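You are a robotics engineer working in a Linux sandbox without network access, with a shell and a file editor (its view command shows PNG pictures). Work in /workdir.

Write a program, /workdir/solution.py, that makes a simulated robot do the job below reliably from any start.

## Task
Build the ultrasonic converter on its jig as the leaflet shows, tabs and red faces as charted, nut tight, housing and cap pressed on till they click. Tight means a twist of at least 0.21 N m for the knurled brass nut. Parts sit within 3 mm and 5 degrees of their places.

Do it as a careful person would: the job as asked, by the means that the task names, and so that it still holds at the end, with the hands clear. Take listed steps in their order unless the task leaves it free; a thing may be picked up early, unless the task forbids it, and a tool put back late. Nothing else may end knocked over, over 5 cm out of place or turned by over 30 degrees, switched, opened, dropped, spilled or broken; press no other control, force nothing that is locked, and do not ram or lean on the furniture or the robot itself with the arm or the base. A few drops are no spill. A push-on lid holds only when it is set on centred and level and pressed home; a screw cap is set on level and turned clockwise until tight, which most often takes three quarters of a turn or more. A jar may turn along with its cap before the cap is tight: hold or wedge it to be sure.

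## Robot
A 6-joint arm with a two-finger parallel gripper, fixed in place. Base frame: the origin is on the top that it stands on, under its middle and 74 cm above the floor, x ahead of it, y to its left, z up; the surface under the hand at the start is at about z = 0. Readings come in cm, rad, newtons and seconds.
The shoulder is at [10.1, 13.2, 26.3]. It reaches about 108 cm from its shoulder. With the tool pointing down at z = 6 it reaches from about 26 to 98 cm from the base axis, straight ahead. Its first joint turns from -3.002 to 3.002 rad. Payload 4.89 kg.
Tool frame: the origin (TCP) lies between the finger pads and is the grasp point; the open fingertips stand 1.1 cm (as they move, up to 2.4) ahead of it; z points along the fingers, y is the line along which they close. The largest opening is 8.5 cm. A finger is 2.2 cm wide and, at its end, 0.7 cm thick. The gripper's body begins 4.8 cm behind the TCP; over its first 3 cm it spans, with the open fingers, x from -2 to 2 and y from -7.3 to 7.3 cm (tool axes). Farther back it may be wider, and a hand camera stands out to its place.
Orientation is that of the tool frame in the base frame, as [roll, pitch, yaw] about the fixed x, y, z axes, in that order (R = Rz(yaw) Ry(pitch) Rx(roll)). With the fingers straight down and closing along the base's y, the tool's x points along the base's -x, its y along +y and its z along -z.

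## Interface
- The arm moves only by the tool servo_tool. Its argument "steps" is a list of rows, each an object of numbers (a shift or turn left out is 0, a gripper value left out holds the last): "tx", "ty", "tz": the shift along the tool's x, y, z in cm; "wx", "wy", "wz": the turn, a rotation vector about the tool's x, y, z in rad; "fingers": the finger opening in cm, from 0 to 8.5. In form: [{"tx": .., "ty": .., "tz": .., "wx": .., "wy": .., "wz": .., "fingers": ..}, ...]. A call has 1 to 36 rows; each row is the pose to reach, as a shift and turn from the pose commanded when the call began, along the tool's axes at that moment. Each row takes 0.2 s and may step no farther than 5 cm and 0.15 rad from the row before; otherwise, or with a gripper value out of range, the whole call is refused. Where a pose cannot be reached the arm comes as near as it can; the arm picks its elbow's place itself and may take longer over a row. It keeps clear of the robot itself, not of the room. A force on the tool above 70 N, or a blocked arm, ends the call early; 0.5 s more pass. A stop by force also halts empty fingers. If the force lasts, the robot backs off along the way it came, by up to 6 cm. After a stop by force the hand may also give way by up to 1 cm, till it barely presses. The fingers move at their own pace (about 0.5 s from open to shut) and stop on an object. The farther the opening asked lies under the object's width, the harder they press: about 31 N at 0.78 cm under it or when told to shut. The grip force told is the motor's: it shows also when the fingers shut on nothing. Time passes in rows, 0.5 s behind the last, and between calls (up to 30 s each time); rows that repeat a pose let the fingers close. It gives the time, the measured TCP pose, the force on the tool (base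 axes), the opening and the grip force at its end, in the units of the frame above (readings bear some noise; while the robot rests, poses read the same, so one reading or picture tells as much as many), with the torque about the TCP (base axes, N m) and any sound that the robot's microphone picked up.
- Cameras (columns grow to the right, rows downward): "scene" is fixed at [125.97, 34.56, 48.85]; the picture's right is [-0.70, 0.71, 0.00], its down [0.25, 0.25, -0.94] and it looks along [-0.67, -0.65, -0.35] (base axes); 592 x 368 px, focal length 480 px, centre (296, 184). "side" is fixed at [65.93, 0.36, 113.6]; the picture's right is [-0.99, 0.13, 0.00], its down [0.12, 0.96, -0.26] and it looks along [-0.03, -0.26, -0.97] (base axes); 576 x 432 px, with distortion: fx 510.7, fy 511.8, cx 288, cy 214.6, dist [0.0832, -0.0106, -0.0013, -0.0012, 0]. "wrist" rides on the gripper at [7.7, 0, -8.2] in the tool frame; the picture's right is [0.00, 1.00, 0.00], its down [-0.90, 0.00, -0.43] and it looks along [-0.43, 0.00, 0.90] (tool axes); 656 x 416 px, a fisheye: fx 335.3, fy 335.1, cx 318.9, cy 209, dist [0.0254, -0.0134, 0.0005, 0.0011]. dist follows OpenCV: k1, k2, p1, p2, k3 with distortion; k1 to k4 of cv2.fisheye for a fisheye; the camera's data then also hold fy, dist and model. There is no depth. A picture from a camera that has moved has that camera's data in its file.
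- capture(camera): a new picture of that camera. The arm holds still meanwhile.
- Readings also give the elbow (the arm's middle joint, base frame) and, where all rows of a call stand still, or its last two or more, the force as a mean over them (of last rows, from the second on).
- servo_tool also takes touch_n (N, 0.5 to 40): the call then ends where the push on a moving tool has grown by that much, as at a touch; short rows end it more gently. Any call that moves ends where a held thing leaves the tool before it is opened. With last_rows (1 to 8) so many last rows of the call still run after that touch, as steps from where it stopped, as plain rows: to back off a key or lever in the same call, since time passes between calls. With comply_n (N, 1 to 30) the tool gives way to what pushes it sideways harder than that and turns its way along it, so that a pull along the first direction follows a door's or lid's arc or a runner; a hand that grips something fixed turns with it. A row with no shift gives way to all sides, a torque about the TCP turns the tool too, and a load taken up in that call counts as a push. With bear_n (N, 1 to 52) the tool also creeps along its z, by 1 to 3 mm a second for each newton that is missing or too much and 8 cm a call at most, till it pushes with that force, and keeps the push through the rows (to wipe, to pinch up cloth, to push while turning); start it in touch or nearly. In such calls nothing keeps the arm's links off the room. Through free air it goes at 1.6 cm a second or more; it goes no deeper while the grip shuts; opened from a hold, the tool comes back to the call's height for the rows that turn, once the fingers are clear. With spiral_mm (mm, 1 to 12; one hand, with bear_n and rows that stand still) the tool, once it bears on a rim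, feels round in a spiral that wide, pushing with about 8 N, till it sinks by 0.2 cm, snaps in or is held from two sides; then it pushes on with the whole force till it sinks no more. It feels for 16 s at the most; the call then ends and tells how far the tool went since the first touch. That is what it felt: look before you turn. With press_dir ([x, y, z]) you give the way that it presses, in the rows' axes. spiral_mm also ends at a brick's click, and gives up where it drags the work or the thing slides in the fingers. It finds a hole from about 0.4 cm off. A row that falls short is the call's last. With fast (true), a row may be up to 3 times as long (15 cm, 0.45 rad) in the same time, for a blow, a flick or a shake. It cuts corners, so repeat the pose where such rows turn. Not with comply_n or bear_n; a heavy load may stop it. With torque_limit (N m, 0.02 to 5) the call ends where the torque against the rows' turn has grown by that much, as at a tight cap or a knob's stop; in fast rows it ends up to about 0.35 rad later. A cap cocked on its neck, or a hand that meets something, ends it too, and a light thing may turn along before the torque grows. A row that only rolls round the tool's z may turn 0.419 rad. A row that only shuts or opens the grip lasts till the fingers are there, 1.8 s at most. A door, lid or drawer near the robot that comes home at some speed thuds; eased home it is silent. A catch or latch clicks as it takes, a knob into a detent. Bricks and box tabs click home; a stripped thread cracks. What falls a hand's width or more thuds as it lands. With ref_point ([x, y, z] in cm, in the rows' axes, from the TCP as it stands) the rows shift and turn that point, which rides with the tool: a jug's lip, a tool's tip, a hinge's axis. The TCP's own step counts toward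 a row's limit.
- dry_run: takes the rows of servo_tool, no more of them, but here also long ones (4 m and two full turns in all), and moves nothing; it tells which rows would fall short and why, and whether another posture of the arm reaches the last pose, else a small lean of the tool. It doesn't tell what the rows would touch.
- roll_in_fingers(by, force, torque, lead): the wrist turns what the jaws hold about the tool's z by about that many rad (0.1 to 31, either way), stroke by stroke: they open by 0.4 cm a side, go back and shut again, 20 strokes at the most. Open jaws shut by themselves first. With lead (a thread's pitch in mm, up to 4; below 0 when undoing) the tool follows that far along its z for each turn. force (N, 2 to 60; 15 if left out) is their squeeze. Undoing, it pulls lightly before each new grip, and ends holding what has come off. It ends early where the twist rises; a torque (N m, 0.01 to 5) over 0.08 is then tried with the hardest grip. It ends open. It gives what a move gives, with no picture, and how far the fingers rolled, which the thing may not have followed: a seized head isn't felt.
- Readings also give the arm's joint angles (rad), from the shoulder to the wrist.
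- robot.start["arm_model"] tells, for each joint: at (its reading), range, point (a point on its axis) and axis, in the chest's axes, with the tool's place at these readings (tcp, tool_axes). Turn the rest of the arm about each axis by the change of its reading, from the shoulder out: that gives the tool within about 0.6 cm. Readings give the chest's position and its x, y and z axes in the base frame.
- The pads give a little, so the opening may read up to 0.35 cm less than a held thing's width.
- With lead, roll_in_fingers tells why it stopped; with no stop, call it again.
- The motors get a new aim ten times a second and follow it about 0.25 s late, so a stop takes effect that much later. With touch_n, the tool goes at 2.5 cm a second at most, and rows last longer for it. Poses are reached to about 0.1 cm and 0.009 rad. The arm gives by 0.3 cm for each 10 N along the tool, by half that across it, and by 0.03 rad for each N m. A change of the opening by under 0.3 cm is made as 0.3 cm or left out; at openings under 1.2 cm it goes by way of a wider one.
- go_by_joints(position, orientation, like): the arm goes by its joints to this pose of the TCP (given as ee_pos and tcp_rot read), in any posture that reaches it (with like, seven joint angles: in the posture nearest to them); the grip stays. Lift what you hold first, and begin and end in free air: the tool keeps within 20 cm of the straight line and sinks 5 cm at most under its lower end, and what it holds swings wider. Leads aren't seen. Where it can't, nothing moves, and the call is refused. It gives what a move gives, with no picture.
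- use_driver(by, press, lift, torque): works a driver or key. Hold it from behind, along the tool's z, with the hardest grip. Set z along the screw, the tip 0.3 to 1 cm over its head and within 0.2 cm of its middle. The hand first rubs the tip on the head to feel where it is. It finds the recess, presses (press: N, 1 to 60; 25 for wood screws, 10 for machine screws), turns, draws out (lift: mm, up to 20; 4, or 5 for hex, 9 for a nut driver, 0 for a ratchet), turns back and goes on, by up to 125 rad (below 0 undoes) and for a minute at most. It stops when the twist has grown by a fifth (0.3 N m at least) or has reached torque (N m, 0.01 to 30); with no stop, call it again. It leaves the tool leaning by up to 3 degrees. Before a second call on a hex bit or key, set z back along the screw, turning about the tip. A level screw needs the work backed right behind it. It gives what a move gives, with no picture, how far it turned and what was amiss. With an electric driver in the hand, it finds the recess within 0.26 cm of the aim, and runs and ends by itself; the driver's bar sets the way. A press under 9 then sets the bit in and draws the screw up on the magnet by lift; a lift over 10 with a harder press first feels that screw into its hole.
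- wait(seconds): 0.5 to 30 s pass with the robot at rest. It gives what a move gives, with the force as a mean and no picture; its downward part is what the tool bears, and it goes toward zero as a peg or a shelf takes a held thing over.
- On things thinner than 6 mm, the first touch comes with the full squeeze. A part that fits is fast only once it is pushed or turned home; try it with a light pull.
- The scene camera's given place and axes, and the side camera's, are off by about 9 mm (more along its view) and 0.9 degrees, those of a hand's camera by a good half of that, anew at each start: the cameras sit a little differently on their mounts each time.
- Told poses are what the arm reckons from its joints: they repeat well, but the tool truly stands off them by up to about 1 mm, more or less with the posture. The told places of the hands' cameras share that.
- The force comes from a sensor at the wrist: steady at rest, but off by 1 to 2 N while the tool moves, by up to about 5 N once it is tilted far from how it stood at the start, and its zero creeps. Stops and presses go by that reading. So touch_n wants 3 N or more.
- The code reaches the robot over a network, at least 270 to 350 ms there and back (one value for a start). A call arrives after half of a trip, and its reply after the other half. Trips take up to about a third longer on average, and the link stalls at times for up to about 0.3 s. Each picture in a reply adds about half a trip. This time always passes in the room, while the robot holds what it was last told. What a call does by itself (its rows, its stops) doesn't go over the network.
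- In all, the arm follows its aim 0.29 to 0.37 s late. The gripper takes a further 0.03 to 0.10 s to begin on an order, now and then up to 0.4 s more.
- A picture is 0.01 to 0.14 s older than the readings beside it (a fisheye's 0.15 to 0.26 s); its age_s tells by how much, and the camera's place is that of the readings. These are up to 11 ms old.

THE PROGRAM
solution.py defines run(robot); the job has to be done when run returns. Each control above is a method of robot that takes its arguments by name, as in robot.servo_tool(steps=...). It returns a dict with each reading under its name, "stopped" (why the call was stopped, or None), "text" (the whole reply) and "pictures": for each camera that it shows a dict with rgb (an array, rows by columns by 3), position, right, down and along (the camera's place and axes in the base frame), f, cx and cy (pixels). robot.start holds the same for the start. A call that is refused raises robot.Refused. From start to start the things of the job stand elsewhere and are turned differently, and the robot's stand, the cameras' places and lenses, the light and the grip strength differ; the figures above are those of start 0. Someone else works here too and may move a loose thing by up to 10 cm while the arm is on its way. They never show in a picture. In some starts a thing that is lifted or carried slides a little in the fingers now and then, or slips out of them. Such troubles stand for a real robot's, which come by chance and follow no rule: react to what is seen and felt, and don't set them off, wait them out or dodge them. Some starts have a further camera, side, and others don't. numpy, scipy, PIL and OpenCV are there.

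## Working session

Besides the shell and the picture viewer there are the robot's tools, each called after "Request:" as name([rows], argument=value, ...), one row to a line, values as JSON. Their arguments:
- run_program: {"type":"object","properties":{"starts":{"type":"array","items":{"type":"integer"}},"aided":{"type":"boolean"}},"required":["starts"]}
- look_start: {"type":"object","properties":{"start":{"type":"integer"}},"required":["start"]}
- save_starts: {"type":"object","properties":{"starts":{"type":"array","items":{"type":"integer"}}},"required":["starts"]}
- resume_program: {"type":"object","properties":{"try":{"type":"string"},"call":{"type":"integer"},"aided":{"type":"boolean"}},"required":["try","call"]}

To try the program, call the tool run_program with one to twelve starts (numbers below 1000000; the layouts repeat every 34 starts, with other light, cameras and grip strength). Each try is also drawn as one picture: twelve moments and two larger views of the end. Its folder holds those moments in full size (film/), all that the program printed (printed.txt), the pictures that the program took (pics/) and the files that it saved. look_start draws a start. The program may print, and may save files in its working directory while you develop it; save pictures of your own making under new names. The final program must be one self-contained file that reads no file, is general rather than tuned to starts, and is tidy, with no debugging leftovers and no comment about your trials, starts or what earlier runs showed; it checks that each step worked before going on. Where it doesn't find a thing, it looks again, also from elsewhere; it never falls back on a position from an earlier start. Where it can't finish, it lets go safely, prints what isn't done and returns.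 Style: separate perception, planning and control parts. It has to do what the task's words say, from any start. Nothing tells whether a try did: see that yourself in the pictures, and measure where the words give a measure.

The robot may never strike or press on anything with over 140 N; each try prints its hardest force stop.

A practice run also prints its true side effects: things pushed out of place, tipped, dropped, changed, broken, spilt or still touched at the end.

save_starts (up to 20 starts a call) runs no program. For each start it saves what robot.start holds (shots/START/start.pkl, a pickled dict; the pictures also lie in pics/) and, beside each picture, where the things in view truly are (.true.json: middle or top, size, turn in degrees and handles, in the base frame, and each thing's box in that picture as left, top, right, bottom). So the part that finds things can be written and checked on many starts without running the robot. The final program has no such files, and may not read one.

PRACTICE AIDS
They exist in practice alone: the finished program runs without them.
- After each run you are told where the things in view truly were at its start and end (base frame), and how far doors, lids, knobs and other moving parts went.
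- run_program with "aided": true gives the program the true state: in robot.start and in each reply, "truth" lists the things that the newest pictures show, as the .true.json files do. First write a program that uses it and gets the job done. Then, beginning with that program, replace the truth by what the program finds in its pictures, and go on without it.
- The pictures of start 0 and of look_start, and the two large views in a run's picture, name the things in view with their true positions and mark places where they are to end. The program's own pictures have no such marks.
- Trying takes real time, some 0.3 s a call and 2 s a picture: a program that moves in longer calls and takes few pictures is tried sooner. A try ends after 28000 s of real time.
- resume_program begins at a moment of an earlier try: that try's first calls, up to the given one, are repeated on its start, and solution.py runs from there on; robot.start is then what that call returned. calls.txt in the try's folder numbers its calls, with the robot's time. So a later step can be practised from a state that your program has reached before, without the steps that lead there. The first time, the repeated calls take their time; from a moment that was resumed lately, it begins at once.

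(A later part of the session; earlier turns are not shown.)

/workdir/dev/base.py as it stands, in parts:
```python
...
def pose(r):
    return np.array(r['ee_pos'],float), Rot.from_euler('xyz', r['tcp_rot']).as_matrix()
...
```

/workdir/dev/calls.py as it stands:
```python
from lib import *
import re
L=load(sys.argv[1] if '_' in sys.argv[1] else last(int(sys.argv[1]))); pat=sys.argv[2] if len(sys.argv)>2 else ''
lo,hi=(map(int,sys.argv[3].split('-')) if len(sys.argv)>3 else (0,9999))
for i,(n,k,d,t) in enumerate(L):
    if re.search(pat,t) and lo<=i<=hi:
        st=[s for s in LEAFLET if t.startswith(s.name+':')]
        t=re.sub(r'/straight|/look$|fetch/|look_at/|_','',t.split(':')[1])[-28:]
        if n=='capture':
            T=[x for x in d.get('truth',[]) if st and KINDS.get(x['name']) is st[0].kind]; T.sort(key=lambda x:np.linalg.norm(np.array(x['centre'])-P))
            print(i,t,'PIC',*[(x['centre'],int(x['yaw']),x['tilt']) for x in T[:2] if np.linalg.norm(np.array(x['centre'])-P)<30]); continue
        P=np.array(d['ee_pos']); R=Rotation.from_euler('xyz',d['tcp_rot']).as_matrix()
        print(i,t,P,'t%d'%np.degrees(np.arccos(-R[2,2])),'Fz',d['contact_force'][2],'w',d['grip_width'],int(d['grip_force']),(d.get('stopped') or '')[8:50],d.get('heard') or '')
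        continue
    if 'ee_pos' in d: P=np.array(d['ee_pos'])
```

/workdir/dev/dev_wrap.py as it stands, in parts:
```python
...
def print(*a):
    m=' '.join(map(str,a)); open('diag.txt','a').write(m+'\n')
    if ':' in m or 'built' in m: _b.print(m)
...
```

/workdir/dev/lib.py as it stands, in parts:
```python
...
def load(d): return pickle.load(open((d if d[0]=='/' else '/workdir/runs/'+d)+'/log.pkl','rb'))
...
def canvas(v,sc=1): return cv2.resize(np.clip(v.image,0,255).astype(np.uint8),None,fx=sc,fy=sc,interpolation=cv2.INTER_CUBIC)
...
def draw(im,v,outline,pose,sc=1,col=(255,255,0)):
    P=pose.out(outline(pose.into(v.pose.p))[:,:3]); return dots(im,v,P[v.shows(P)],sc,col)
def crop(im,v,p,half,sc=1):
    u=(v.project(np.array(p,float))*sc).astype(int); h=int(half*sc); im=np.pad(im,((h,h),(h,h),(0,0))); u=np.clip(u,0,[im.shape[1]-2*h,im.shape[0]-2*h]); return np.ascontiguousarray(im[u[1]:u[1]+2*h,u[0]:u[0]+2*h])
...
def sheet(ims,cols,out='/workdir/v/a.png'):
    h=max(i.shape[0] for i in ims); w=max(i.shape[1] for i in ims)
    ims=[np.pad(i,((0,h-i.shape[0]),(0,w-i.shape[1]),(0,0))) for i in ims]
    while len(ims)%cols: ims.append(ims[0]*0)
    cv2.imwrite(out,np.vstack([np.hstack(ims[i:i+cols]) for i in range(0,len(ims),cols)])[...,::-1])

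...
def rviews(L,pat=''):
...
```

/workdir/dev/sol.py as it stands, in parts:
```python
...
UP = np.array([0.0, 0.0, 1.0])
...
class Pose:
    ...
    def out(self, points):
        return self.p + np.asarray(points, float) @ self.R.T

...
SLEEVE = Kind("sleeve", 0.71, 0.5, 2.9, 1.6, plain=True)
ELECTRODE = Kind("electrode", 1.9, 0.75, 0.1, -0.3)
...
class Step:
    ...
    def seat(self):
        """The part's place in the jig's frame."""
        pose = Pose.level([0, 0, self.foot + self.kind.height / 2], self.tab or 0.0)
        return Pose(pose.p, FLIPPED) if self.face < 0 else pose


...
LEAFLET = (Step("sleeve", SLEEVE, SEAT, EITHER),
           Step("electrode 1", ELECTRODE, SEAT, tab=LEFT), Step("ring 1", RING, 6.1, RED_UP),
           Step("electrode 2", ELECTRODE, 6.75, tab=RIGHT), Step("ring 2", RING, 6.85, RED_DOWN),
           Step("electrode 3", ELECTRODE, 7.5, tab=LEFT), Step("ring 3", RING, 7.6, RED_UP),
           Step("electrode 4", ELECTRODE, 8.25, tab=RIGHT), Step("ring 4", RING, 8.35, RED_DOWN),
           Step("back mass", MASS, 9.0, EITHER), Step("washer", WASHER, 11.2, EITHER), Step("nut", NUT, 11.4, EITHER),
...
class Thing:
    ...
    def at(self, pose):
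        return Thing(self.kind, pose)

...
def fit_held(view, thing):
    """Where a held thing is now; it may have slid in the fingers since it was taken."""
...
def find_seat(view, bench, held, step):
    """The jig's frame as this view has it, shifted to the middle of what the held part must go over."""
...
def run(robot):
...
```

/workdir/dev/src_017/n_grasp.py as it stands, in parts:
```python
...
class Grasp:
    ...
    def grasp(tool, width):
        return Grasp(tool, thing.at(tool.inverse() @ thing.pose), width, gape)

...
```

Request:
run_program(starts=[18,24,26,30,29,31,32,39,43,51], aided=true)

```text
start 18: the program ran to its end; ended at 1100 s after 429 calls; force stops 0; side effects: none; picture: runs/021_start18/film.png
truly, at the start (base frame, cm): white insulating sleeve middle [66.4, -29.6, 3.5], turned 172.0 degrees; copper electrode middle [34.7, -14.2, 2.6], turned 1.0 degrees; piezo ring middle [79.2, -25.4, 2.3], turned 172.0 degrees; copper electrode middle [35.5, -20.1, 2.6], turned -155.0 degrees; piezo ring middle [78.3, -31.3, 2.3], turned 172.0 degrees; copper electrode middle [25.3, -16.1, 2.6], turned 28.0 degrees; piezo ring middle [72.4, -30.5, 2.3], turned 172.0 degrees; copper electrode middle [26.1, -22.1, 2.6], turned -175.0 degrees; piezo ring middle [73.2, -24.5, 2.3], turned 172.0 degrees; steel back mass middle [88.4, -33.7, 1.1], turned -104.0 degrees; thick washer middle [67.3, -23.7, 2.1], turned 172.0 degrees; knurled brass nut middle [66.9, -39.2, 0.6], turned -124.0 degrees; black converter housing middle [12.1, -32.6, 2.9], turned -38.0 degrees; red dust cap middle [17.2, -14.4, 0.8], turned 86.0 degrees; stack chart middle [26.6, -55.9, 13.3], turned -169.0 degrees
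truly, at the end (base frame, cm): white insulating sleeve middle [51.0, -27.5, 7.5], turned -142.0 degrees; copper electrode middle [50.7, -27.5, 7.3], turned -180.0 degrees; piezo ring middle [50.9, -27.5, 6.4], turned -124.0 degrees; copper electrode middle [51.2, -27.5, 8.1], turned 2.0 degrees; piezo ring middle [50.9, -27.5, 8.7], turned -120.0 degrees; copper electrode middle [50.7, -27.5, 8.8], turned -179.0 degrees; piezo ring middle [50.9, -27.5, 7.9], turned -157.0 degrees; copper electrode middle [51.2, -27.4, 6.6], turned 0.0 degrees; piezo ring middle [50.9, -27.5, 7.2], turned -144.0 degrees; steel back mass middle [51.0, -27.5, 10.1], turned -75.0 degrees; thick washer middle [51.0, -27.5, 11.3], turned -158.0 degrees; knurled brass nut middle [51.0, -27.5, 12.0], turned -99.0 degrees; black converter housing middle [51.0, -27.5, 10.0], turned 6.0 degrees; red dust cap middle [51.0, -27.5, 14.8], turned 86.0 degrees; electrode board middle [30.4, -18.1, 1.2], turned -167.0 degrees; ring board middle [72.8, -27.5, 1.2], turned 172.0 degrees
ring 4: it slipped out of the fingers
nut: it slipped out of the fingers
The converter is built.

start 24: the program ran to its end; ended at 979 s after 380 calls; force stops 0; side effects: none; picture: runs/021_start24/film.png
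truly, at the start (base frame, cm): white insulating sleeve middle [18.7, -38.9, 3.5], turned -87.0 degrees; copper electrode middle [10.0, -69.9, 2.6], turned 88.0 degrees; piezo ring middle [12.2, -27.2, 2.3], turned -87.0 degrees; copper electrode middle [16.0, -69.4, 2.6], turned -68.0 degrees; piezo ring middle [18.2, -26.9, 2.3], turned -87.0 degrees; copper electrode middle [11.6, -79.4, 2.6], turned 115.0 degrees; piezo ring middle [18.4, -32.9, 2.3], turned -87.0 degrees; copper electrode middle [17.6, -78.8, 2.6], turned -88.0 degrees; piezo ring middle [12.5, -33.1, 2.3], turned -87.0 degrees; steel back mass middle [32.2, -21.0, 1.1], turned 7.0 degrees; thick washer middle [12.7, -39.1, 2.1], turned -87.0 degrees; knurled brass nut middle [31.1, -31.6, 0.6], turned -12.0 degrees; black converter housing middle [18.8, -91.8, 2.9], turned 5.0 degrees; red dust cap middle [38.4, -88.2, 0.8], turned -4.0 degrees; electrode board middle [13.8, -74.4, 1.2], turned -80.0 degrees
truly, at the end (base frame, cm): white insulating sleeve middle [22.6, -54.0, 7.5], turned -86.0 degrees; copper electrode middle [22.6, -53.8, 8.1], turned 88.0 degrees; piezo ring middle [22.5, -54.0, 6.4], turned -132.0 degrees; copper electrode middle [22.6, -53.8, 6.6], turned 91.0 degrees; piezo ring middle [22.6, -54.0, 7.2], turned -68.0 degrees; copper electrode middle [22.5, -54.2, 8.8], turned -91.0 degrees; piezo ring middle [22.5, -54.0, 7.9], turned -42.0 degrees; copper electrode middle [22.6, -54.2, 7.3], turned -89.0 degrees; piezo ring middle [22.5, -53.9, 8.7], turned -67.0 degrees; steel back mass middle [22.5, -54.0, 10.1], turned -23.0 degrees; thick washer middle [22.5, -53.9, 11.3], turned -68.0 degrees; knurled brass nut middle [22.5, -54.0, 12.0], turned -40.0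 degrees; black converter housing middle [22.5, -54.0, 10.0], turned -167.0 degrees; red dust cap middle [22.5, -54.0, 14.8], turned -158.0 degrees; ring board middle [15.4, -33.0, 1.2], turned -87.0 degrees; electrode board middle [13.8, -74.4, 1.2], turned -80.0 degrees
The converter is built.

start 26: the program ran to its end; ended at 1181 s after 455 calls; force stops 0; side effects: none; picture: runs/021_start26/film.png
truly, at the start (base frame, cm): white insulating sleeve middle [68.3, -27.2, 3.5], turned 178.0 degrees; copper electrode middle [34.5, -26.6, 2.6], turned -12.0 degrees; piezo ring middle [80.5, -21.6, 2.3], turned 178.0 degrees; copper electrode middle [34.1, -32.6, 2.6], turned -168.0 degrees; piezo ring middle [80.3, -27.6, 2.3], turned 178.0 degrees; copper electrode middle [24.9, -26.4, 2.6], turned 15.0 degrees; piezo ring middle [74.3, -27.4, 2.3], turned 178.0 degrees; copper electrode middle [24.5, -32.5, 2.6], turned 172.0 degrees; piezo ring middle [74.5, -21.4, 2.3], turned 178.0 degrees; steel back mass middle [72.3, -40.2, 1.1], turned -114.0 degrees; thick washer middle [68.5, -21.2, 2.1], turned 178.0 degrees; knurled brass nut middle [59.7, -35.8, 0.6], turned 171.0 degrees; black converter housing middle [34.4, -44.2, 2.9], turned -99.0 degrees; red dust cap middle [29.7, -16.0, 0.8], turned 14.0 degrees
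truly, at the end (base frame, cm): white insulating sleeve middle [51.0, -27.5, 7.5], turned -152.0 degrees; copper electrode middle [50.8, -27.5, 8.8], turned 178.0 degrees; piezo ring middle [51.0, -27.5, 6.4], turned -137.0 degrees; copper electrode middle [51.3, -27.5, 6.6], turned 1.0 degrees; piezo ring middle [51.0, -27.5, 7.2], turned -158.0 degrees; copper electrode middle [50.8, -27.4, 7.3], turned -179.0 degrees; piezo ring middle [51.0, -27.5, 7.9], turned -138.0 degrees; copper electrode middle [51.2, -27.5, 8.1], turned 1.0 degrees; piezo ring middle [51.0, -27.4, 8.7], turned -154.0 degrees; steel back mass middle [51.0, -27.5, 10.1], turned -77.0 degrees; thick washer middle [51.0, -27.5, 11.3], turned -157.0 degrees; knurled brass nut middle [51.0, -27.5, 12.0], turned -119.0 degrees; black converter housing middle [51.0, -27.5, 10.0], turned 176.0 degrees; red dust cap middle [51.0, -27.5, 14.8], turned 67.0 degrees; electrode board middle [29.5, -29.5, 1.2], turned -180.0 degrees; ring board middle [74.4, -24.4, 1.2], turned 178.0 degrees
electrode 3: it slipped out of the fingers
electrode 4: it slipped out of the fingers
back mass: it slipped out of the fingers
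The converter is built.

start 30: the program ran to its end; ended at 958 s after 378 calls; force stops 0; side effects: none; picture: runs/021_start30/film.png
truly, at the start (base frame, cm): white insulating sleeve middle [66.1, -25.8, 3.5], turned -164.0 degrees; copper electrode middle [36.0, -27.7, 2.6], turned -11.0 degrees; piezo ring middle [76.0, -16.7, 2.3], turned -164.0 degrees; copper electrode middle [35.7, -33.7, 2.6], turned -167.0 degrees; piezo ring middle [77.6, -22.5, 2.3], turned -164.0 degrees; copper electrode middle [26.4, -27.8, 2.6], turned 16.0 degrees; piezo ring middle [71.9, -24.1, 2.3], turned -164.0 degrees; copper electrode middle [26.1, -33.8, 2.6], turned 173.0 degrees; piezo ring middle [70.2, -18.4, 2.3], turned -164.0 degrees; steel back mass middle [87.2, -33.8, 1.1], turned -63.0 degrees; thick washer middle [64.4, -20.0, 2.1], turned -164.0 degrees; knurled brass nut middle [94.9, -28.8, 0.6], turned 124.0 degrees; black converter housing middle [11.7, -34.0, 2.9], turned -19.0 degrees; red dust cap middle [38.1, -10.3, 0.8], turned -146.0 degrees
truly, at the end (base frame, cm): white insulating sleeve middle [51.0, -27.5, 7.5], turned -131.0 degrees; copper electrode middle [51.2, -27.4, 8.1], turned -1.0 degrees; piezo ring middle [51.0, -27.4, 6.4], turned -131.0 degrees; copper electrode middle [51.3, -27.4, 6.6], turned -1.0 degrees; piezo ring middle [51.0, -27.5, 7.2], turned -134.0 degrees; copper electrode middle [50.8, -27.5, 7.3], turned -179.0 degrees; piezo ring middle [51.0, -27.4, 7.9], turned -133.0 degrees; copper electrode middle [50.8, -27.4, 8.8], turned -179.0 degrees; piezo ring middle [50.9, -27.4, 8.7], turned -130.0 degrees; steel back mass middle [51.1, -27.5, 10.1], turned -34.0 degrees; thick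 washer middle [51.0, -27.5, 11.3], turned -135.0 degrees; knurled brass nut middle [51.0, -27.5, 12.0], turned -120.0 degrees; black converter housing middle [51.0, -27.5, 10.0], turned 8.0 degrees; red dust cap middle [51.0, -27.5, 14.8], turned -112.0 degrees; electrode board middle [31.1, -30.7, 1.2], turned -179.0 degrees; ring board middle [71.0, -21.3, 1.2], turned -164.0 degrees
electrode 3: it slipped out of the fingers
The converter is built.

start 29: the program ran to its end; ended at 1183 s after 491 calls; force stops 0; side effects: none; picture: runs/021_start29/film.png
truly, at the start (base frame, cm): white insulating sleeve middle [15.6, 56.7, 3.5], turned -129.0 degrees; copper electrode middle [16.5, 34.1, 2.6], turned 66.0 degrees; piezo ring middle [18.4, 69.8, 2.3], turned -129.0 degrees; copper electrode middle [22.2, 32.3, 2.6], turned -90.0 degrees; piezo ring middle [23.1, 66.1, 2.3], turned -129.0 degrees; copper electrode middle [14.3, 24.8, 2.6], turned 93.0 degrees; piezo ring middle [19.3, 61.4, 2.3], turned -129.0 degrees; copper electrode middle [20.1, 23.0, 2.6], turned -110.0 degrees; piezo ring middle [14.6, 65.2, 2.3], turned -129.0 degrees; steel back mass middle [21.2, 83.2, 1.1], turned -87.0 degrees; thick washer middle [10.9, 60.5, 2.1], turned -129.0 degrees; knurled brass nut middle [34.2, 69.9, 0.6], turned 140.0 degrees; black converter housing middle [37.0, 3.9, 2.9], turned -107.0 degrees; red dust cap middle [39.1, 54.9, 0.8], turned 127.0 degrees; stack chart middle [58.2, 25.7, 13.3], turned -93.0 degrees; electrode board middle [18.3, 28.6, 1.2], turned -102.0 degrees
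truly, at the end (base frame, cm): white insulating sleeve middle [27.5, 51.0, 7.5], turned -101.0 degrees; copper electrode middle [27.5, 50.8, 8.8], turned -92.0 degrees; piezo ring middle [27.5, 51.0, 6.4], turned -128.0 degrees; copper electrode middle [27.5, 51.2, 8.1], turned 92.0 degrees; piezo ring middle [27.4, 51.0, 8.7], turned -114.0 degrees; copper electrode middle [27.5, 51.3, 6.6], turned 91.0 degrees; piezo ring middle [27.5, 51.0, 7.9], turned -114.0 degrees; copper electrode middle [27.5, 50.8, 7.3], turned -90.0 degrees; piezo ring middle [27.5, 51.1, 7.2], turned -125.0 degrees; steel back mass middle [27.5, 50.9, 10.1], turned -74.0 degrees; thick washer middle [27.5, 51.0, 11.3], turned -114.0 degrees; knurled brass nut middle [27.5, 51.0, 12.0], turned 138.0 degrees; black converter housing middle [27.5, 51.0, 10.0], turned 133.0 degrees; red dust cap middle [27.5, 51.0, 14.8], turned 151.0 degrees; ring board middle [17.0, 63.3, 1.2], turned -129.0 degrees; electrode board middle [18.3, 28.6, 1.2], turned -102.0 degrees
electrode 2: it does not go down the bolt
electrode 2: it does not go on the bolt
The converter is built.

start 31: the program ran to its end; ended at 1033 s after 391 calls; force stops 0; side effects: none; picture: runs/021_start31/film.png
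truly, at the start (base frame, cm): white insulating sleeve middle [32.1, -27.7, 3.5], turned -69.0 degrees; copper electrode middle [21.0, -62.7, 2.6], turned 70.0 degrees; piezo ring middle [22.2, -18.7, 2.3], turned -69.0 degrees; copper electrode middle [26.9, -64.0, 2.6], turned -86.0 degrees; piezo ring middle [27.8, -16.5, 2.3], turned -69.0 degrees; copper electrode middle [19.6, -72.2, 2.6], turned 97.0 degrees; piezo ring middle [30.0, -22.1, 2.3], turned -69.0 degrees; copper electrode middle [25.5, -73.5, 2.6], turned -106.0 degrees; piezo ring middle [24.4, -24.3, 2.3], turned -69.0 degrees; steel back mass middle [40.6, -20.0, 1.1], turned 174.0 degrees; thick washer middle [26.5, -29.9, 2.1], turned -69.0 degrees; knurled brass nut middle [39.1, -39.1, 0.6], turned 34.0 degrees; black converter housing middle [24.8, -87.5, 2.9], turned 151.0 degrees; red dust cap middle [42.9, -64.0, 0.8], turned -165.0 degrees
truly, at the end (base frame, cm): white insulating sleeve middle [27.5, -49.0, 7.5], turned -96.0 degrees; copper electrode middle [27.6, -48.8, 8.1], turned 93.0 degrees; piezo ring middle [27.5, -48.9, 7.9], turned -83.0 degrees; copper electrode middle [27.5, -49.2, 8.8], turned -91.0 degrees; piezo ring middle [27.5, -49.0, 7.2], turned -124.0 degrees; copper electrode middle [27.5, -48.8, 6.6], turned 89.0 degrees; piezo ring middle [27.5, -49.0, 6.4], turned -128.0 degrees; copper electrode middle [27.5, -49.3, 7.3], turned -92.0 degrees; piezo ring middle [27.5, -49.0, 8.7], turned -113.0 degrees; steel back mass middle [27.5, -49.0, 10.1], turned 129.0 degrees; thick washer middle [27.5, -49.0, 11.3], turned -60.0 degrees; knurled brass nut middle [27.5, -49.0, 12.0], turned -9.0 degrees; black converter housing middle [27.5, -49.0, 10.0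], turned -95.0 degrees; red dust cap middle [27.5, -49.0, 14.8], turned 158.0 degrees; electrode board middle [23.2, -68.1, 1.2], turned -98.0 degrees; ring board middle [27.2, -23.2, 1.2], turned -69.0 degrees
electrode 4: it slipped out of the fingers
ring 4: it slipped out of the fingers
The converter is built.

start 32: the program ran to its end; ended at 1036 s after 391 calls; force stops 0; side effects: none; picture: runs/021_start32/film.png
truly, at the start (base frame, cm): white insulating sleeve middle [25.0, -39.1, 3.5], turned -97.0 degrees; copper electrode middle [6.6, -73.6, 2.6], turned 81.0 degrees; piezo ring middle [20.6, -26.5, 2.3], turned -97.0 degrees; copper electrode middle [12.6, -73.7, 2.6], turned -75.0 degrees; piezo ring middle [26.5, -27.2, 2.3], turned -97.0 degrees; copper electrode middle [7.0, -83.2, 2.6], turned 108.0 degrees; piezo ring middle [25.8, -33.2, 2.3], turned -97.0 degrees; copper electrode middle [13.1, -83.3, 2.6], turned -95.0 degrees; piezo ring middle [19.8, -32.4, 2.3], turned -97.0 degrees; steel back mass middle [8.3, -40.2, 1.1], turned 38.0 degrees; thick washer middle [19.1, -38.4, 2.1], turned -97.0 degrees; knurled brass nut middle [27.9, -6.5, 0.6], turned -18.0 degrees; black converter housing middle [23.8, -86.3, 2.9], turned 115.0 degrees; red dust cap middle [24.9, -67.9, 0.8], turned -103.0 degrees; ring board middle [22.8, -32.8, 1.2], turned -97.0 degrees
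truly, at the end (base frame, cm): white insulating sleeve middle [17.5, -54.0, 7.5], turned -99.0 degrees; copper electrode middle [17.5, -53.7, 6.6], turned 91.0 degrees; piezo ring middle [17.5, -53.9, 6.4], turned 37.0 degrees; copper electrode middle [17.5, -54.2, 7.3], turned -88.0 degrees; piezo ring middle [17.4, -54.0, 8.7], turned -113.0 degrees; copper electrode middle [17.4, -53.7, 8.1], turned 93.0 degrees; piezo ring middle [17.5, -53.9, 7.9], turned -113.0 degrees; copper electrode middle [17.4, -54.2, 8.8], turned -90.0 degrees; piezo ring middle [17.5, -53.9, 7.2], turned -53.0 degrees; steel back mass middle [17.5, -54.0, 10.1], turned -38.0 degrees; thick washer middle [17.5, -53.9, 11.3], turned -98.0 degrees; knurled brass nut middle [17.5, -54.0, 12.0], turned -41.0 degrees; black converter housing middle [17.5, -54.0, 10.0], turned -105.0 degrees; red dust cap middle [17.5, -54.0, 14.8], turned -113.0 degrees; ring board middle [22.8, -32.8, 1.2], turned -97.0 degrees; electrode board middle [9.8, -78.5, 1.2], turned -87.0 degrees
The converter is built.

start 39: the program ran to its end; ended at 949 s after 355 calls; force stops 0; side effects: none; picture: runs/021_start39/film.png
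truly, at the start (base frame, cm): white insulating sleeve middle [64.8, -32.2, 3.5], turned 150.0 degrees; copper electrode middle [30.0, -26.0, 2.6], turned -23.0 degrees; piezo ring middle [78.2, -33.0, 2.3], turned 150.0 degrees; copper electrode middle [28.4, -31.8, 2.6], turned -179.0 degrees; piezo ring middle [75.2, -38.2, 2.3], turned 150.0 degrees; copper electrode middle [20.6, -24.1, 2.6], turned 4.0 degrees; piezo ring middle [70.0, -35.2, 2.3], turned 150.0 degrees; copper electrode middle [18.9, -29.9, 2.6], turned 161.0 degrees; piezo ring middle [73.0, -30.0, 2.3], turned 150.0 degrees; steel back mass middle [92.7, -20.9, 1.1], turned 3.0 degrees; thick washer middle [67.9, -27.0, 2.1], turned 150.0 degrees; knurled brass nut middle [92.9, -30.5, 0.6], turned 34.0 degrees; black converter housing middle [30.4, -43.8, 2.9], turned 163.0 degrees; red dust cap middle [39.7, -32.6, 0.8], turned -26.0 degrees; stack chart middle [27.9, -60.3, 13.3], turned 179.0 degrees; electrode board middle [24.5, -28.0, 1.2], turned 169.0 degrees
truly, at the end (base frame, cm): white insulating sleeve middle [51.0, -27.5, 7.5], turned -161.0 degrees; copper electrode middle [51.2, -27.5, 8.1], turned -1.0 degrees; piezo ring middle [50.9, -27.5, 6.4], turned -135.0 degrees; copper electrode middle [51.2, -27.4, 6.6], turned 0.0 degrees; piezo ring middle [50.9, -27.5, 8.7], turned 179.0 degrees; copper electrode middle [50.7, -27.5, 8.8], turned -179.0 degrees; piezo ring middle [50.9, -27.5, 7.9], turned -165.0 degrees; copper electrode middle [50.7, -27.4, 7.3], turned 180.0 degrees; piezo ring middle [50.9, -27.5, 7.2], turned -136.0 degrees; steel back mass middle [51.0, -27.5, 10.1], turned 17.0 degrees; thick washer middle [51.0, -27.5, 11.3], turned 178.0 degrees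; knurled brass nut middle [51.0, -27.5, 12.0], turned 127.0 degrees; black converter housing middle [51.0, -27.5, 10.0], turned -2.0 degrees; red dust cap middle [51.0, -27.5, 14.8], turned 5.0 degrees; electrode board middle [24.5, -28.0, 1.2], turned 169.0 degrees; ring board middle [71.5, -32.6, 1.2], turned 150.0 degrees
The converter is built.

start 43: the program ran to its end; ended at 1029 s after 381 calls; force stops 0; side effects: none; picture: runs/021_start43/film.png
truly, at the start (base frame, cm): white insulating sleeve middle [27.2, -35.1, 3.5], turned -74.0 degrees; copper electrode middle [29.3, -75.8, 2.6], turned 118.0 degrees; piezo ring middle [18.0, -25.3, 2.3], turned -74.0 degrees; copper electrode middle [34.3, -72.4, 2.6], turned -38.0 degrees; piezo ring middle [23.8, -23.6, 2.3], turned -74.0 degrees; copper electrode middle [35.4, -83.3, 2.6], turned 145.0 degrees; piezo ring middle [25.5, -29.4, 2.3], turned -74.0 degrees; copper electrode middle [40.3, -79.8, 2.6], turned -58.0 degrees; piezo ring middle [19.7, -31.1, 2.3], turned -74.0 degrees; steel back mass middle [35.5, -8.1, 1.1], turned -79.0 degrees; thick washer middle [21.4, -36.8, 2.1], turned -74.0 degrees; knurled brass nut middle [36.8, -21.3, 0.6], turned 57.0 degrees; black converter housing middle [28.2, -98.9, 2.9], turned 99.0 degrees; red dust cap middle [7.9, -84.6, 0.8], turned -124.0 degrees; leaflet middle [54.0, -31.2, 13.3], turned -99.0 degrees; ring board middle [22.6, -30.2, 1.2], turned -74.0 degrees
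truly, at the end (base frame, cm): white insulating sleeve middle [27.5, -54.0, 7.5], turned -90.0 degrees; copper electrode middle [27.5, -53.8, 8.1], turned 88.0 degrees; piezo ring middle [27.5, -54.1, 6.4], turned 50.0 degrees; copper electrode middle [27.4, -54.3, 8.8], turned -90.0 degrees; piezo ring middle [27.5, -54.0, 7.2], turned -88.0 degrees; copper electrode middle [27.5, -54.2, 7.3], turned -89.0 degrees; piezo ring middle [27.5, -54.0, 7.9], turned -44.0 degrees; copper electrode middle [27.5, -53.7, 6.6], turned 89.0 degrees; piezo ring middle [27.4, -54.0, 8.7], turned -60.0 degrees; steel back mass middle [27.5, -54.0, 10.1], turned -126.0 degrees; thick washer middle [27.5, -54.0, 11.3], turned -70.0 degrees; knurled brass nut middle [27.5, -54.0, 12.0], turned 9.0 degrees; black converter housing middle [27.5, -54.0, 10.0], turned -45.0 degrees; red dust cap middle [27.5, -54.0, 14.8], turned -112.0 degrees; electrode board middle [34.8, -77.8, 1.2], turned -50.0 degrees; ring board middle [22.6, -30.2, 1.2], turned -74.0 degrees
housing: it slipped out of the fingers
The converter is built.

start 51: the program ran to its end; ended at 1129 s after 460 calls; force stops 0; side effects: none; picture: runs/021_start51/film.png
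truly, at the start (base frame, cm): white insulating sleeve middle [30.6, -25.1, 3.5], turned -80.0 degrees; copper electrode middle [30.0, -64.5, 2.6], turned 58.0 degrees; piezo ring middle [22.6, -14.3, 2.3], turned -80.0 degrees; copper electrode middle [35.5, -67.0, 2.6], turned -98.0 degrees; piezo ring middle [28.5, -13.3, 2.3], turned -80.0 degrees; copper electrode middle [26.6, -73.4, 2.6], turned 85.0 degrees; piezo ring middle [29.5, -19.2, 2.3], turned -80.0 degrees; copper electrode middle [32.1, -76.0, 2.6], turned -118.0 degrees; piezo ring middle [23.6, -20.2, 2.3], turned -80.0 degrees; steel back mass middle [39.2, -1.6, 1.1], turned 28.0 degrees; thick washer middle [24.7, -26.1, 2.1], turned -80.0 degrees; knurled brass nut middle [16.2, -5.5, 0.6], turned -58.0 degrees; black converter housing middle [15.3, -52.8, 2.9], turned -100.0 degrees; red dust cap middle [37.9, -43.7, 0.8], turned -146.0 degrees; stack chart middle [56.8, -68.2, 13.3], turned -98.0 degrees; leaflet middle [57.5, -18.4, 13.3], turned -97.0 degrees
truly, at the end (base frame, cm): white insulating sleeve middle [27.5, -44.0, 7.5], turned -96.0 degrees; copper electrode middle [27.5, -44.2, 7.3], turned -88.0 degrees; piezo ring middle [27.5, -44.0, 6.4], turned -124.0 degrees; copper electrode middle [27.5, -44.2, 8.8], turned -88.0 degrees; piezo ring middle [27.5, -44.0, 7.2], turned -113.0 degrees; copper electrode middle [27.6, -43.7, 8.1], turned 89.0 degrees; piezo ring middle [27.5, -43.9, 7.9], turned -141.0 degrees; copper electrode middle [27.5, -43.7, 6.6], turned 90.0 degrees; piezo ring middle [27.5, -44.0, 8.7], turned -124.0 degrees; steel back mass middle [27.5, -44.0, 10.1], turned -31.0 degrees; thick washer middle [27.5, -44.0, 11.3], turned -96.0 degrees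; knurled brass nut middle [27.5, -44.0, 12.0], turned 148.0 degrees; black converter housing middle [27.5, -44.0, 10.0], turned 83.0 degrees; red dust cap middle [27.5, -44.0, 14.8], turned -173.0 degrees; ring board middle [26.6, -19.7, 1.2], turned -80.0 degrees; electrode board middle [31.1, -70.2, 1.2], turned -110.0 degrees
electrode 3: it does not go on the bolt
electrode 3: it does not go on the bolt
back mass: it slipped out of the fingers
The converter is built.
```

```bash
cd /workdir/dev; python calls.py 021_start29 'electrode 2' | head -70; grep -n "electrode" /workdir/runs/021_start29/diag.txt
```

```text
105 bring/travel [22.61 29.41 12.21] t11 Fz -0.9 w 2.48 0  
106 bring/travel [20.38 23.84 11.52] t19 Fz -1.2 w 2.48 0  
107 bring/isthere PIC ([20.1, 23.0, 2.6], -110, 0) ([22.2, 32.3, 2.6], -90, 0)
108 bring/take/reachin [19.83 22.28  7.29] t20 Fz -1.0 w 2.48 0  
109 bring/take/reachin [19.5  21.58  4.89] t20 Fz -1.3 w 2.48 0  
110 bring/take/fingers [19.49 21.58  4.89] t20 Fz -1.1 w 1.0 18  
111 bring/take PIC ([20.1, 23.0, 2.6], -111, 0) ([22.2, 32.3, 2.6], -90, 0)
112 bring/take [20.16 23.23 11.56] t20 Fz -1.2 w 1.0 17  
113 bring/aim/travel [27.5  49.25 18.41] t19 Fz -1.6 w 1.0 18  
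114 bring/aim [27.56 49.17 16.92] t19 Fz -1.2 w 1.0 18  
115 bring/aim/checkload PIC ([27.6, 50.7, 14.5], -90, 4) ([27.5, 51.3, 6.6], 91, 0)
116 bring/aim [27.4  49.14 17.03] t15 Fz -1.2 w 1.0 18  
117 bring/aim/checkload PIC ([27.4, 50.8, 14.7], -90, 1) ([27.5, 51.3, 6.6], 91, 0)
118 bring/stack/threadon [27.47 49.23 16.34] t15 Fz -1.5 w 1.0 18  
119 ring/stack/threadon/feeldown [27.43 49.21 15.52] t15 Fz -1.2 w 1.0 18  
120 bring/stack/threadon [27.48 49.13 12.2 ] t15 Fz -0.7 w 1.0 18  
121 ring/stack/threadon/feeldown [27.43 49.17 11.68] t15 Fz -1.4 w 1.0 18 in row 11: the force on the tool changed b 
122 tack/threadon/feeldown/shift [27.46 49.17 11.98] t15 Fz -1.9 w 1.0 18  
123 ring/stack/threadon/feeldown [27.45 49.15 11.98] t15 Fz -1.6 w 1.0 18  
124 ring/stack/threadon/feeldown [27.5  49.18 11.72] t15 Fz -1.4 w 1.0 18 in row 8: the force on the tool changed by 
125 tack/threadon/feeldown/shift [27.49 49.18 12.03] t15 Fz -1.6 w 1.0 18  
126 ring/stack/threadon/feeldown [27.36 49.19 11.99] t15 Fz -1.6 w 1.0 18  
127 ring/stack/threadon/feeldown [27.38 49.17 11.55] t15 Fz 1.2 w 1.0 18  
128 ring/stack/threadon/feeldown [27.42 49.23 10.47] t15 Fz 0.5 w 1.0 16 in row 9: the force on the tool changed by 
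129 tack/threadon/feeldown/shift [27.41 49.21 10.8 ] t15 Fz -1.3 w 1.0 16  
130 ring/stack/threadon/feeldown [27.41 49.21 10.8 ] t15 Fz -1.2 w 1.0 16  
131 ring/stack/threadon/feeldown [27.49 49.18 10.42] t15 Fz 0.3 w 1.0 15 in row 6: the force on the tool changed by 
132 tack/threadon/feeldown/shift [27.43 49.16 10.74] t15 Fz -1.8 w 1.0 16  
133 ring/stack/threadon/feeldown [27.34 49.2  10.73] t15 Fz -2.2 w 1.0 16  
134 ring/stack/threadon/feeldown [27.36 49.18 10.46] t15 Fz -0.6 w 1.0 16 in row 5: the force on the tool changed by 
135 tack/threadon/feeldown/shift [27.35 49.16 10.73] t15 Fz -3.1 w 1.0 16  
136 ring/stack/threadon/feeldown [27.35 49.18 10.73] t15 Fz -1.4 w 1.0 16  
137 ring/stack/threadon/feeldown [27.38 49.26 10.41] t15 Fz 0.1 w 1.0 15 in row 5: the force on the tool changed by 
138 tack/threadon/feeldown/shift [27.37 49.27 10.75] t15 Fz -1.5 w 1.0 16  
139 ring/stack/threadon/feeldown [27.35 49.27 10.76] t15 Fz -1.2 w 1.0 16  
140 ring/stack/threadon/feeldown [27.35 49.18 10.4 ] t15 Fz -0.7 w 1.0 16 in row 5: the force on the tool changed by 
141 tack/threadon/feeldown/shift [27.34 49.13 10.63] t15 Fz -3.3 w 1.0 16  
142 ring/stack/threadon/feeldown [27.34 49.16 10.66] t15 Fz -2.6 w 1.0 16  
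143 ring/stack/threadon/feeldown [27.38 49.27 10.4 ] t15 Fz -0.8 w 1.0 16 in row 5: the force on the tool changed by 
144 tack/threadon/feeldown/shift [27.33 49.27 10.6 ] t15 Fz -4.7 w 1.0 16  
145 ring/stack/threadon/feeldown [27.36 49.18 10.68] t15 Fz -2.2 w 1.0 16  
146 ring/stack/threadon/feeldown [27.39 49.18 10.37] t15 Fz -0.3 w 1.0 16 in row 6: the force on the tool changed by 
147 tack/threadon/feeldown/shift [27.39 49.18 10.69] t15 Fz -1.3 w 1.0 16  
148 ring/stack/threadon/feeldown [27.47 49.25 10.68] t15 Fz -1.3 w 1.0 16  
149 ring/stack/threadon/feeldown [27.52 49.24 10.32] t15 Fz -0.3 w 1.0 16 in row 5: the force on the tool changed by 
150 tack/threadon/feeldown/shift [27.49 49.26 10.65] t15 Fz -1.2 w 1.0 16  
151 ring/stack/threadon/feeldown [27.34 49.22 10.7 ] t15 Fz -1.0 w 1.0 16  
152 ring/stack/threadon/feeldown [27.35 49.21 10.38] t15 Fz -1.1 w 1.0 16 in row 5: the force on the tool changed by 
153 tack/threadon/feeldown/shift [27.33 49.09 10.58] t15 Fz -5.0 w 1.0 16  
154 ring/stack/threadon/feeldown [27.36 49.22 10.63] t15 Fz -2.5 w 1.0 16  
155 ring/stack/threadon/feeldown [27.38 49.27 10.39] t15 Fz 0.6 w 1.0 15 in row 5: the force on the tool changed by 
156 tack/threadon/feeldown/shift [27.38 49.25 10.5 ] t15 Fz -4.1 w 1.0 16  
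157 ring/stack/threadon/feeldown [27.36 49.21 10.62] t15 Fz -3.8 w 1.0 16  
158 ring/stack/threadon/feeldown [27.33 49.18 10.37] t15 Fz -0.5 w 1.0 16 in row 5: the force on the tool changed by 
159 tack/threadon/feeldown/shift [27.33 49.11 10.56] t15 Fz -4.6 w 1.0 16  
160 ring/stack/threadon/feeldown [27.32 49.11 10.56] t15 Fz -3.6 w 1.0 16  
161 ring/stack/threadon/feeldown [27.38 49.25 10.4 ] t15 Fz -1.7 w 1.0 16 in row 4: the force on the tool changed by 
162 tack/threadon/feeldown/shift [27.39 49.23 10.77] t15 Fz -1.5 w 1.0 16  
163 ring/stack/threadon/feeldown [27.46 49.19 10.82] t15 Fz -0.5 w 1.0 16  
164 ring/stack/threadon/feeldown [27.5  49.16 10.33] t15 Fz 0.1 w 1.0 16 in row 7: the force on the tool changed by 
165 bring/shift [27.44 49.13 17.06] t15 Fz -1.7 w 1.0 16  
166 bring/checkload PIC ([27.5, 50.4, 16.4], -90, 46) ([27.5, 51.3, 6.6], 91, 0)
167 bring/aim/travel [27.71 48.88 17.75] t13 Fz -1.2 w 1.0 15  
168 bring/aim [27.61 48.76 16.26] t13 Fz -0.7 w 1.0 16  
169 bring/aim/checkload PIC ([28.0, 50.0, 15.7], -104, 48) ([27.5, 51.3, 6.6], 91, 0)
170 bring/aim [27.35 48.94 16.36] t13 Fz -0.9 w 1.0 16  
171 bring/aim/checkload PIC ([27.7, 50.1, 15.8], -107, 48) ([27.5, 51.3, 6.6], 91, 0)
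172 bring/aim [27.5  49.1  16.29] t14 Fz -1.0 w 1.0 15  
173 bring/aim/checkload PIC ([27.7, 50.3, 15.7], -99, 47) ([27.5, 51.3, 6.6], 91, 0)
174 bring/stack/threadon [27.82 48.75 16.36] t10 Fz -1.1 w 1.0 16  
2:electrode 1 0.54 [ 0.03  0.05 -0.04] [0.11 0.16]
4:electrode 2: it does not go down the bolt
5:electrode 2: it does not go on the bolt
6:electrode 2 0.69 [-0.06 -0.03 -0.  ] [ 0.07 -0.23]
8:electrode 3 0.58 [ 0.01  0.04 -0.01] [0.09 1.77]
10:electrode 4 0.68 [-0.05 -0.01 -0.01] [ 0.14 -1.4 ]Exception ignored on flushing sys.stdout:
BrokenPipeError: [Errno 32] Broken pipe
```

```bash
cd /workdir/dev; python calls.py 021_start51 'electrode 3' | cut -c1-130 | head -48; cat e9.py
```

```text
132 bring/travel [ 26.73 -70.98  11.52] t0 Fz 0.0 w 2.53 0  
133 bring/isthere PIC ([26.6, -73.4, 2.6], 85, 0) ([35.5, -67.0, 2.6], -98, 0)
134 bring/take/reachin [ 26.74 -70.98   7.22] t0 Fz 0.4 w 2.53 0  
135 bring/take/reachin [ 26.74 -71.03   4.62] t0 Fz 0.1 w 2.53 0  
136 bring/take/fingers [ 26.74 -71.03   4.64] t0 Fz 0.2 w 1.01 18  
137 bring/take PIC ([26.6, -73.5, 2.6], 87, 1) ([35.5, -67.0, 2.6], -98, 0)
138 bring/take [ 26.74 -71.03  11.65] t0 Fz -1.0 w 1.01 18  
139 bring/aim/travel [ 27.26 -41.37  18.12] t0 Fz -0.2 w 1.01 18  
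140 bring/aim [ 27.33 -41.39  16.59] t0 Fz 0.6 w 1.01 18  
141 bring/aim/checkload PIC ([27.4, -43.9, 14.5], 93, 3) ([27.5, -44.2, 7.3], -88, 0)
142 bring/stack/threadon [ 27.64 -41.46  15.96] t0 Fz 0.1 w 1.01 18  
143 ring/stack/threadon/feeldown [ 27.54 -41.45  15.07] t0 Fz 0.6 w 1.01 18  
144 bring/stack/threadon [ 27.62 -41.46  11.74] t0 Fz 0.2 w 1.01 17  
145 ring/stack/threadon/feeldown [ 27.56 -41.41  11.29] t0 Fz 0.0 w 1.01 18 in row 10: the force on the tool changed b 
146 tack/threadon/feeldown/shift [ 27.6  -41.44  11.68] t1 Fz -0.9 w 1.01 18  
147 ring/stack/threadon/feeldown [ 27.64 -41.45  11.66] t0 Fz -0.6 w 1.01 18  
148 ring/stack/threadon/feeldown [ 27.68 -41.45  11.32] t1 Fz 0.0 w 1.01 18 in row 7: the force on the tool changed by 
149 tack/threadon/feeldown/shift [ 27.68 -41.45  11.65] t1 Fz -0.9 w 1.01 18  
150 ring/stack/threadon/feeldown [ 27.49 -41.49  11.61] t1 Fz -0.3 w 1.01 18  
151 ring/stack/threadon/feeldown [ 27.48 -41.49  11.3 ] t1 Fz 0.8 w 1.01 18 in row 9: the force on the tool changed by 
152 tack/threadon/feeldown/shift [ 27.49 -41.49  11.6 ] t1 Fz -0.3 w 1.01 19  
153 ring/stack/threadon/feeldown [ 27.61 -41.45  11.58] t1 Fz -0.5 w 1.01 18  
154 ring/stack/threadon/feeldown [ 27.7  -41.38  11.28] t1 Fz 0.2 w 1.01 18 in row 9: the force on the tool changed by 
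155 tack/threadon/feeldown/shift [ 27.64 -41.46  11.55] t0 Fz -0.1 w 1.01 18  
156 ring/stack/threadon/feeldown [ 27.59 -41.48  11.56] t0 Fz 0.3 w 1.01 18  
157 ring/stack/threadon/feeldown [ 27.56 -41.47  11.29] t1 Fz 0.7 w 1.01 18 in row 7: the force on the tool changed by 
158 tack/threadon/feeldown/shift [ 27.49 -41.51  11.57] t1 Fz -0.8 w 1.01 18  
159 ring/stack/threadon/feeldown [ 27.57 -41.44  11.56] t1 Fz -0.9 w 1.01 18  
160 ring/stack/threadon/feeldown [ 27.58 -41.41  11.29] t1 Fz 0.7 w 1.01 18 in row 8: the force on the tool changed by 
161 tack/threadon/feeldown/shift [ 27.56 -41.41  11.57] t1 Fz 0.1 w 1.01 18  
162 ring/stack/threadon/feeldown [ 27.65 -41.45  11.57] t1 Fz -0.5 w 1.01 18  
163 ring/stack/threadon/feeldown [ 27.58 -41.46  11.29] t1 Fz 0.7 w 1.01 18 in row 7: the force on the tool changed by 
164 tack/threadon/feeldown/shift [ 27.58 -41.49  11.59] t0 Fz -0.7 w 1.01 18  
165 ring/stack/threadon/feeldown [ 27.72 -41.43  11.57] t1 Fz -0.5 w 1.01 18  
166 ring/stack/threadon/feeldown [ 27.76 -41.37  11.27] t1 Fz 0.7 w 1.01 18 in row 8: the force on the tool changed by 
167 tack/threadon/feeldown/shift [ 27.71 -41.4   11.58] t1 Fz -0.2 w 1.01 18  
168 ring/stack/threadon/feeldown [ 27.48 -41.5   11.55] t0 Fz 0.4 w 1.01 18  
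169 ring/stack/threadon/feeldown [ 27.45 -41.49  11.28] t1 Fz 0.5 w 1.01 18 in row 8: the force on the tool changed by 
170 tack/threadon/feeldown/shift [ 27.47 -41.5   11.62] t1 Fz -0.2 w 1.01 18  
171 ring/stack/threadon/feeldown [ 27.6  -41.33  11.59] t1 Fz -0.5 w 1.01 18  
172 ring/stack/threadon/feeldown [ 27.61 -41.31  11.24] t1 Fz 0.0 w 1.01 18 in row 9: the force on the tool changed by 
173 tack/threadon/feeldown/shift [ 27.6  -41.32  11.56] t1 Fz -0.2 w 1.01 18  
174 ring/stack/threadon/feeldown [ 27.52 -41.51  11.54] t0 Fz -0.4 w 1.01 18  
175 ring/stack/threadon/feeldown [ 27.5  -41.52  11.52] t0 Fz -0.8 w 1.01 18 in row 3: the force on the tool changed by 
176 tack/threadon/feeldown/shift [ 27.51 -41.51  11.75] t0 Fz -1.9 w 1.01 18  
177 ring/stack/threadon/feeldown [ 27.45 -41.46  11.84] t1 Fz -0.2 w 1.01 18  
178 ring/stack/threadon/feeldown [ 27.47 -41.45  11.28] t0 Fz 0.8 w 1.01 18 in row 12: the force on the tool changed b 
179 tack/threadon/feeldown/shift [ 27.54 -41.38  11.58] t0 Fz -0.1 w 1.01 18  
from lib import *
from multiprocessing import Pool
def one(run):
    L=load(run); R=[];H=[]
    for v in rviews(L,'^electrode'):
        T=[x for x in v.truth if x['name']=='copper electrode']
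        st=[s for s in LEAFLET if v.tag.startswith(s.name+':')][0]
        if ('inspect' in v.tag or 'is_home' in v.tag):
            seat=v.bench.jig@st.seat
            T=[x for x in T if abs(x['centre'][2]-0.57-st.foot)<0.15 and level_gap(x['centre'],seat.p)<0.5]
            if not T: continue
            others=replace(v.bench,loose=[]).solids()
            b=fit_part([v],Thing(ELECTRODE,seat),(0.1,0.1,0.04,0.005,0.005,1e-3),others)
            s=find_on_bolt([v],st,v.bench); e=v.pose.p-seat.p
            R.append((abs(np.degrees(wrap(bearing(e)-seat.yaw))),np.degrees(np.arctan2(np.hypot(*e[:2]),e[2])),np.degrees(wrap(s.thing.pose.yaw-np.radians(T[0]['yaw']))),s.score))
            if abs(R[-1][2])>5 and R[-1][0]<165: print(run,v.index,st.name,np.array(R[-1]),len(T))
        elif 'aim/check_load' in v.tag and v.grasp.width<2 and T:
            h=v.grasp.load.at(v.hand@v.grasp.load.pose); f=fit_held(v,h)
            x=min(T,key=lambda x:np.linalg.norm(np.array(x['centre'])-h.pose.p-0.55*UP)); ty=np.radians(x['yaw'])
            c=v.hand.into(f.pose.p); tip=v.hand.out([0,0,c[2]])
            H.append((np.sign(c[0]),np.degrees(wrap(f.pose.yaw-ty)),np.degrees(wrap(bearing(tip-f.pose.p)-ty)),np.degrees(wrap(h.pose.yaw-ty))))
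    return R,H
if __name__=='__main__':
    res=Pool(2).map(one,sys.argv[1:]); R=np.array([r for a,b in res for r in a]); H=np.array([h for a,b in res for h in b])
    for lo,hi in ((0,15),(15,45),(45,110),(110,165),(165,181)):
        for a,b in ((0,22),(22,60)):
            r=R[(R[:,0]>=lo)&(R[:,0]<hi)&(R[:,1]>=a)&(R[:,1]<b)]
            if len(r): g=abs(r[:,2])<5; print('az',lo,hi,'el',a,b,'n',len(r),'bad',(~g).sum(),'rms %.2f'%np.sqrt(np.mean(r[g,2]**2)) if g.any() else '', 'score good %.2f'%r[g,3].mean() if g.any() else '','bad',r[~g,3][:5])
    for s in (1,-1): h=H[H[:,0]==s]; print(s,len(h),np.sqrt((h[:,1:]**2).mean(0)),abs(h[:,1:]).max(0))
```

```bash
cd /workdir/dev; cat > g1.py <<'E'
from lib import *
from multiprocessing import Pool
import re
def one(run):
    L=load(run); out=[]
    V=rviews(L,'^(electrode|ring).*aim/check_load')
    for v in V:
        if not L[v.index+1][3].endswith('_thread_on/straight'): continue
        st=[s for s in LEAFLET if v.tag.startswith(s.name+':')][0]
        n=0; j=v.index+1
        while '_thread_on' in L[j][3]: n+=1; j+=1
        out.append((run[9:],v.index,st.name,n,int(np.degrees(np.arccos(-v.hand.R[2,2]))),np.sign(v.grasp.load.pose.p[0]),v.grasp.width))
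    return out
if __name__=='__main__':
    R=[r for a in Pool(2).map(one,sys.argv[1:]) for r in a]
    for k in ('electrode','ring'):
        r=[x for x in R if x[2].startswith(k)]; print(k,len(r),np.bincount([min(x[3]//3,15) for x in r]))
        for x in r:
            if x[3]>9: print('  ',x)
E
python g1.py $(cd ../runs; ls -d 021_* 017_*)
```

```text
electrode 94 [ 1 87  2  1  0  0  0  0  0  0  1  0  0  1  0  1]
   ('24', 149, 'electrode 3', 11, 0, np.float64(-1.0), 1.0)
   ('29', 117, 'electrode 2', 47, 15, np.float64(1.0), 1.0)
   ('51', 141, 'electrode 3', 40, 0, np.float64(-1.0), 1.0)
   ('51', 207, 'electrode 3', 32, 0, np.float64(-1.0), 1.0)
ring 85 [ 0 82  3]
```

```bash
cd /workdir/dev; cat > g2.py <<'E'
from lib import *
ims=[]
for run,i in (('021_start51',141),('021_start51',207),('021_start29',117),('021_start24',149)):
    L=load(run); v=[v for v in rviews(L) if v.index==i][0]; st=[s for s in LEAFLET if v.tag.startswith(s.name+':')][0]
    h=v.grasp.load.at(v.hand@v.grasp.load.pose); f=fit_held(v,h); seat=find_seat(v,v.bench,f,st)
    T=[x for x in v.truth if x['name']=='copper electrode']; x=min(T,key=lambda x:np.linalg.norm(np.array(x['centre'])-h.pose.p-0.55*UP))
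    print(run,i,'prior',h.pose.p,'fit',f.pose.p,f.pose.axis,'%.1f'%np.degrees(f.pose.yaw),'true',x['centre'],x['yaw'],x['tilt'],x['foot_top_z'],'jig',v.bench.jig.p,seat.p)
    im=canvas(v,3); draw(im,v,partial(part_outline,ELECTRODE),f.pose,3); draw(im,v,partial(part_outline,SLEEVE),seat@LEAFLET[0].seat,3,(0,255,0))
    ims.append(crop(im,v,f.pose.p-1.5*UP,80,3))
sheet(ims,2)
E
python g2.py
```

```text
021_start51 141 prior [ 27.38 -43.93  14.01] fit [ 27.34 -43.78  14.  ] [ 0.   -0.01  1.  ] 93.2 true [27.4, -43.9, 14.5] 93.0 3 [13.8, 15.2] jig [ 27.39 -43.9   -0.04] [ 27.49 -43.88  -0.04]
021_start51 207 prior [ 27.33 -43.91  14.02] fit [ 27.31 -43.88  14.02] [ 0.   -0.01  1.  ] 92.8 true [27.4, -43.8, 14.6] 92.0 0 [14.0, 15.2] jig [ 27.39 -43.9   -0.04] [ 27.48 -43.97  -0.04]
021_start29 117 prior [27.42 50.93 14.02] fit [27.39 50.92 14.02] [-0.01  0.    1.  ] -89.0 true [27.4, 50.8, 14.7] -90.0 1 [14.1, 15.4] jig [27.52 50.91 -0.05] [27.43 50.96 -0.03]
021_start24 149 prior [ 22.59 -54.08  14.03] fit [ 22.57 -54.08  14.03] [0. 0. 1.] 91.5 true [22.5, -53.7, 14.6] 89.0 1 [14.0, 15.3] jig [ 22.59 -54.1   -0.01] [ 22.71 -54.2    0.  ]
```

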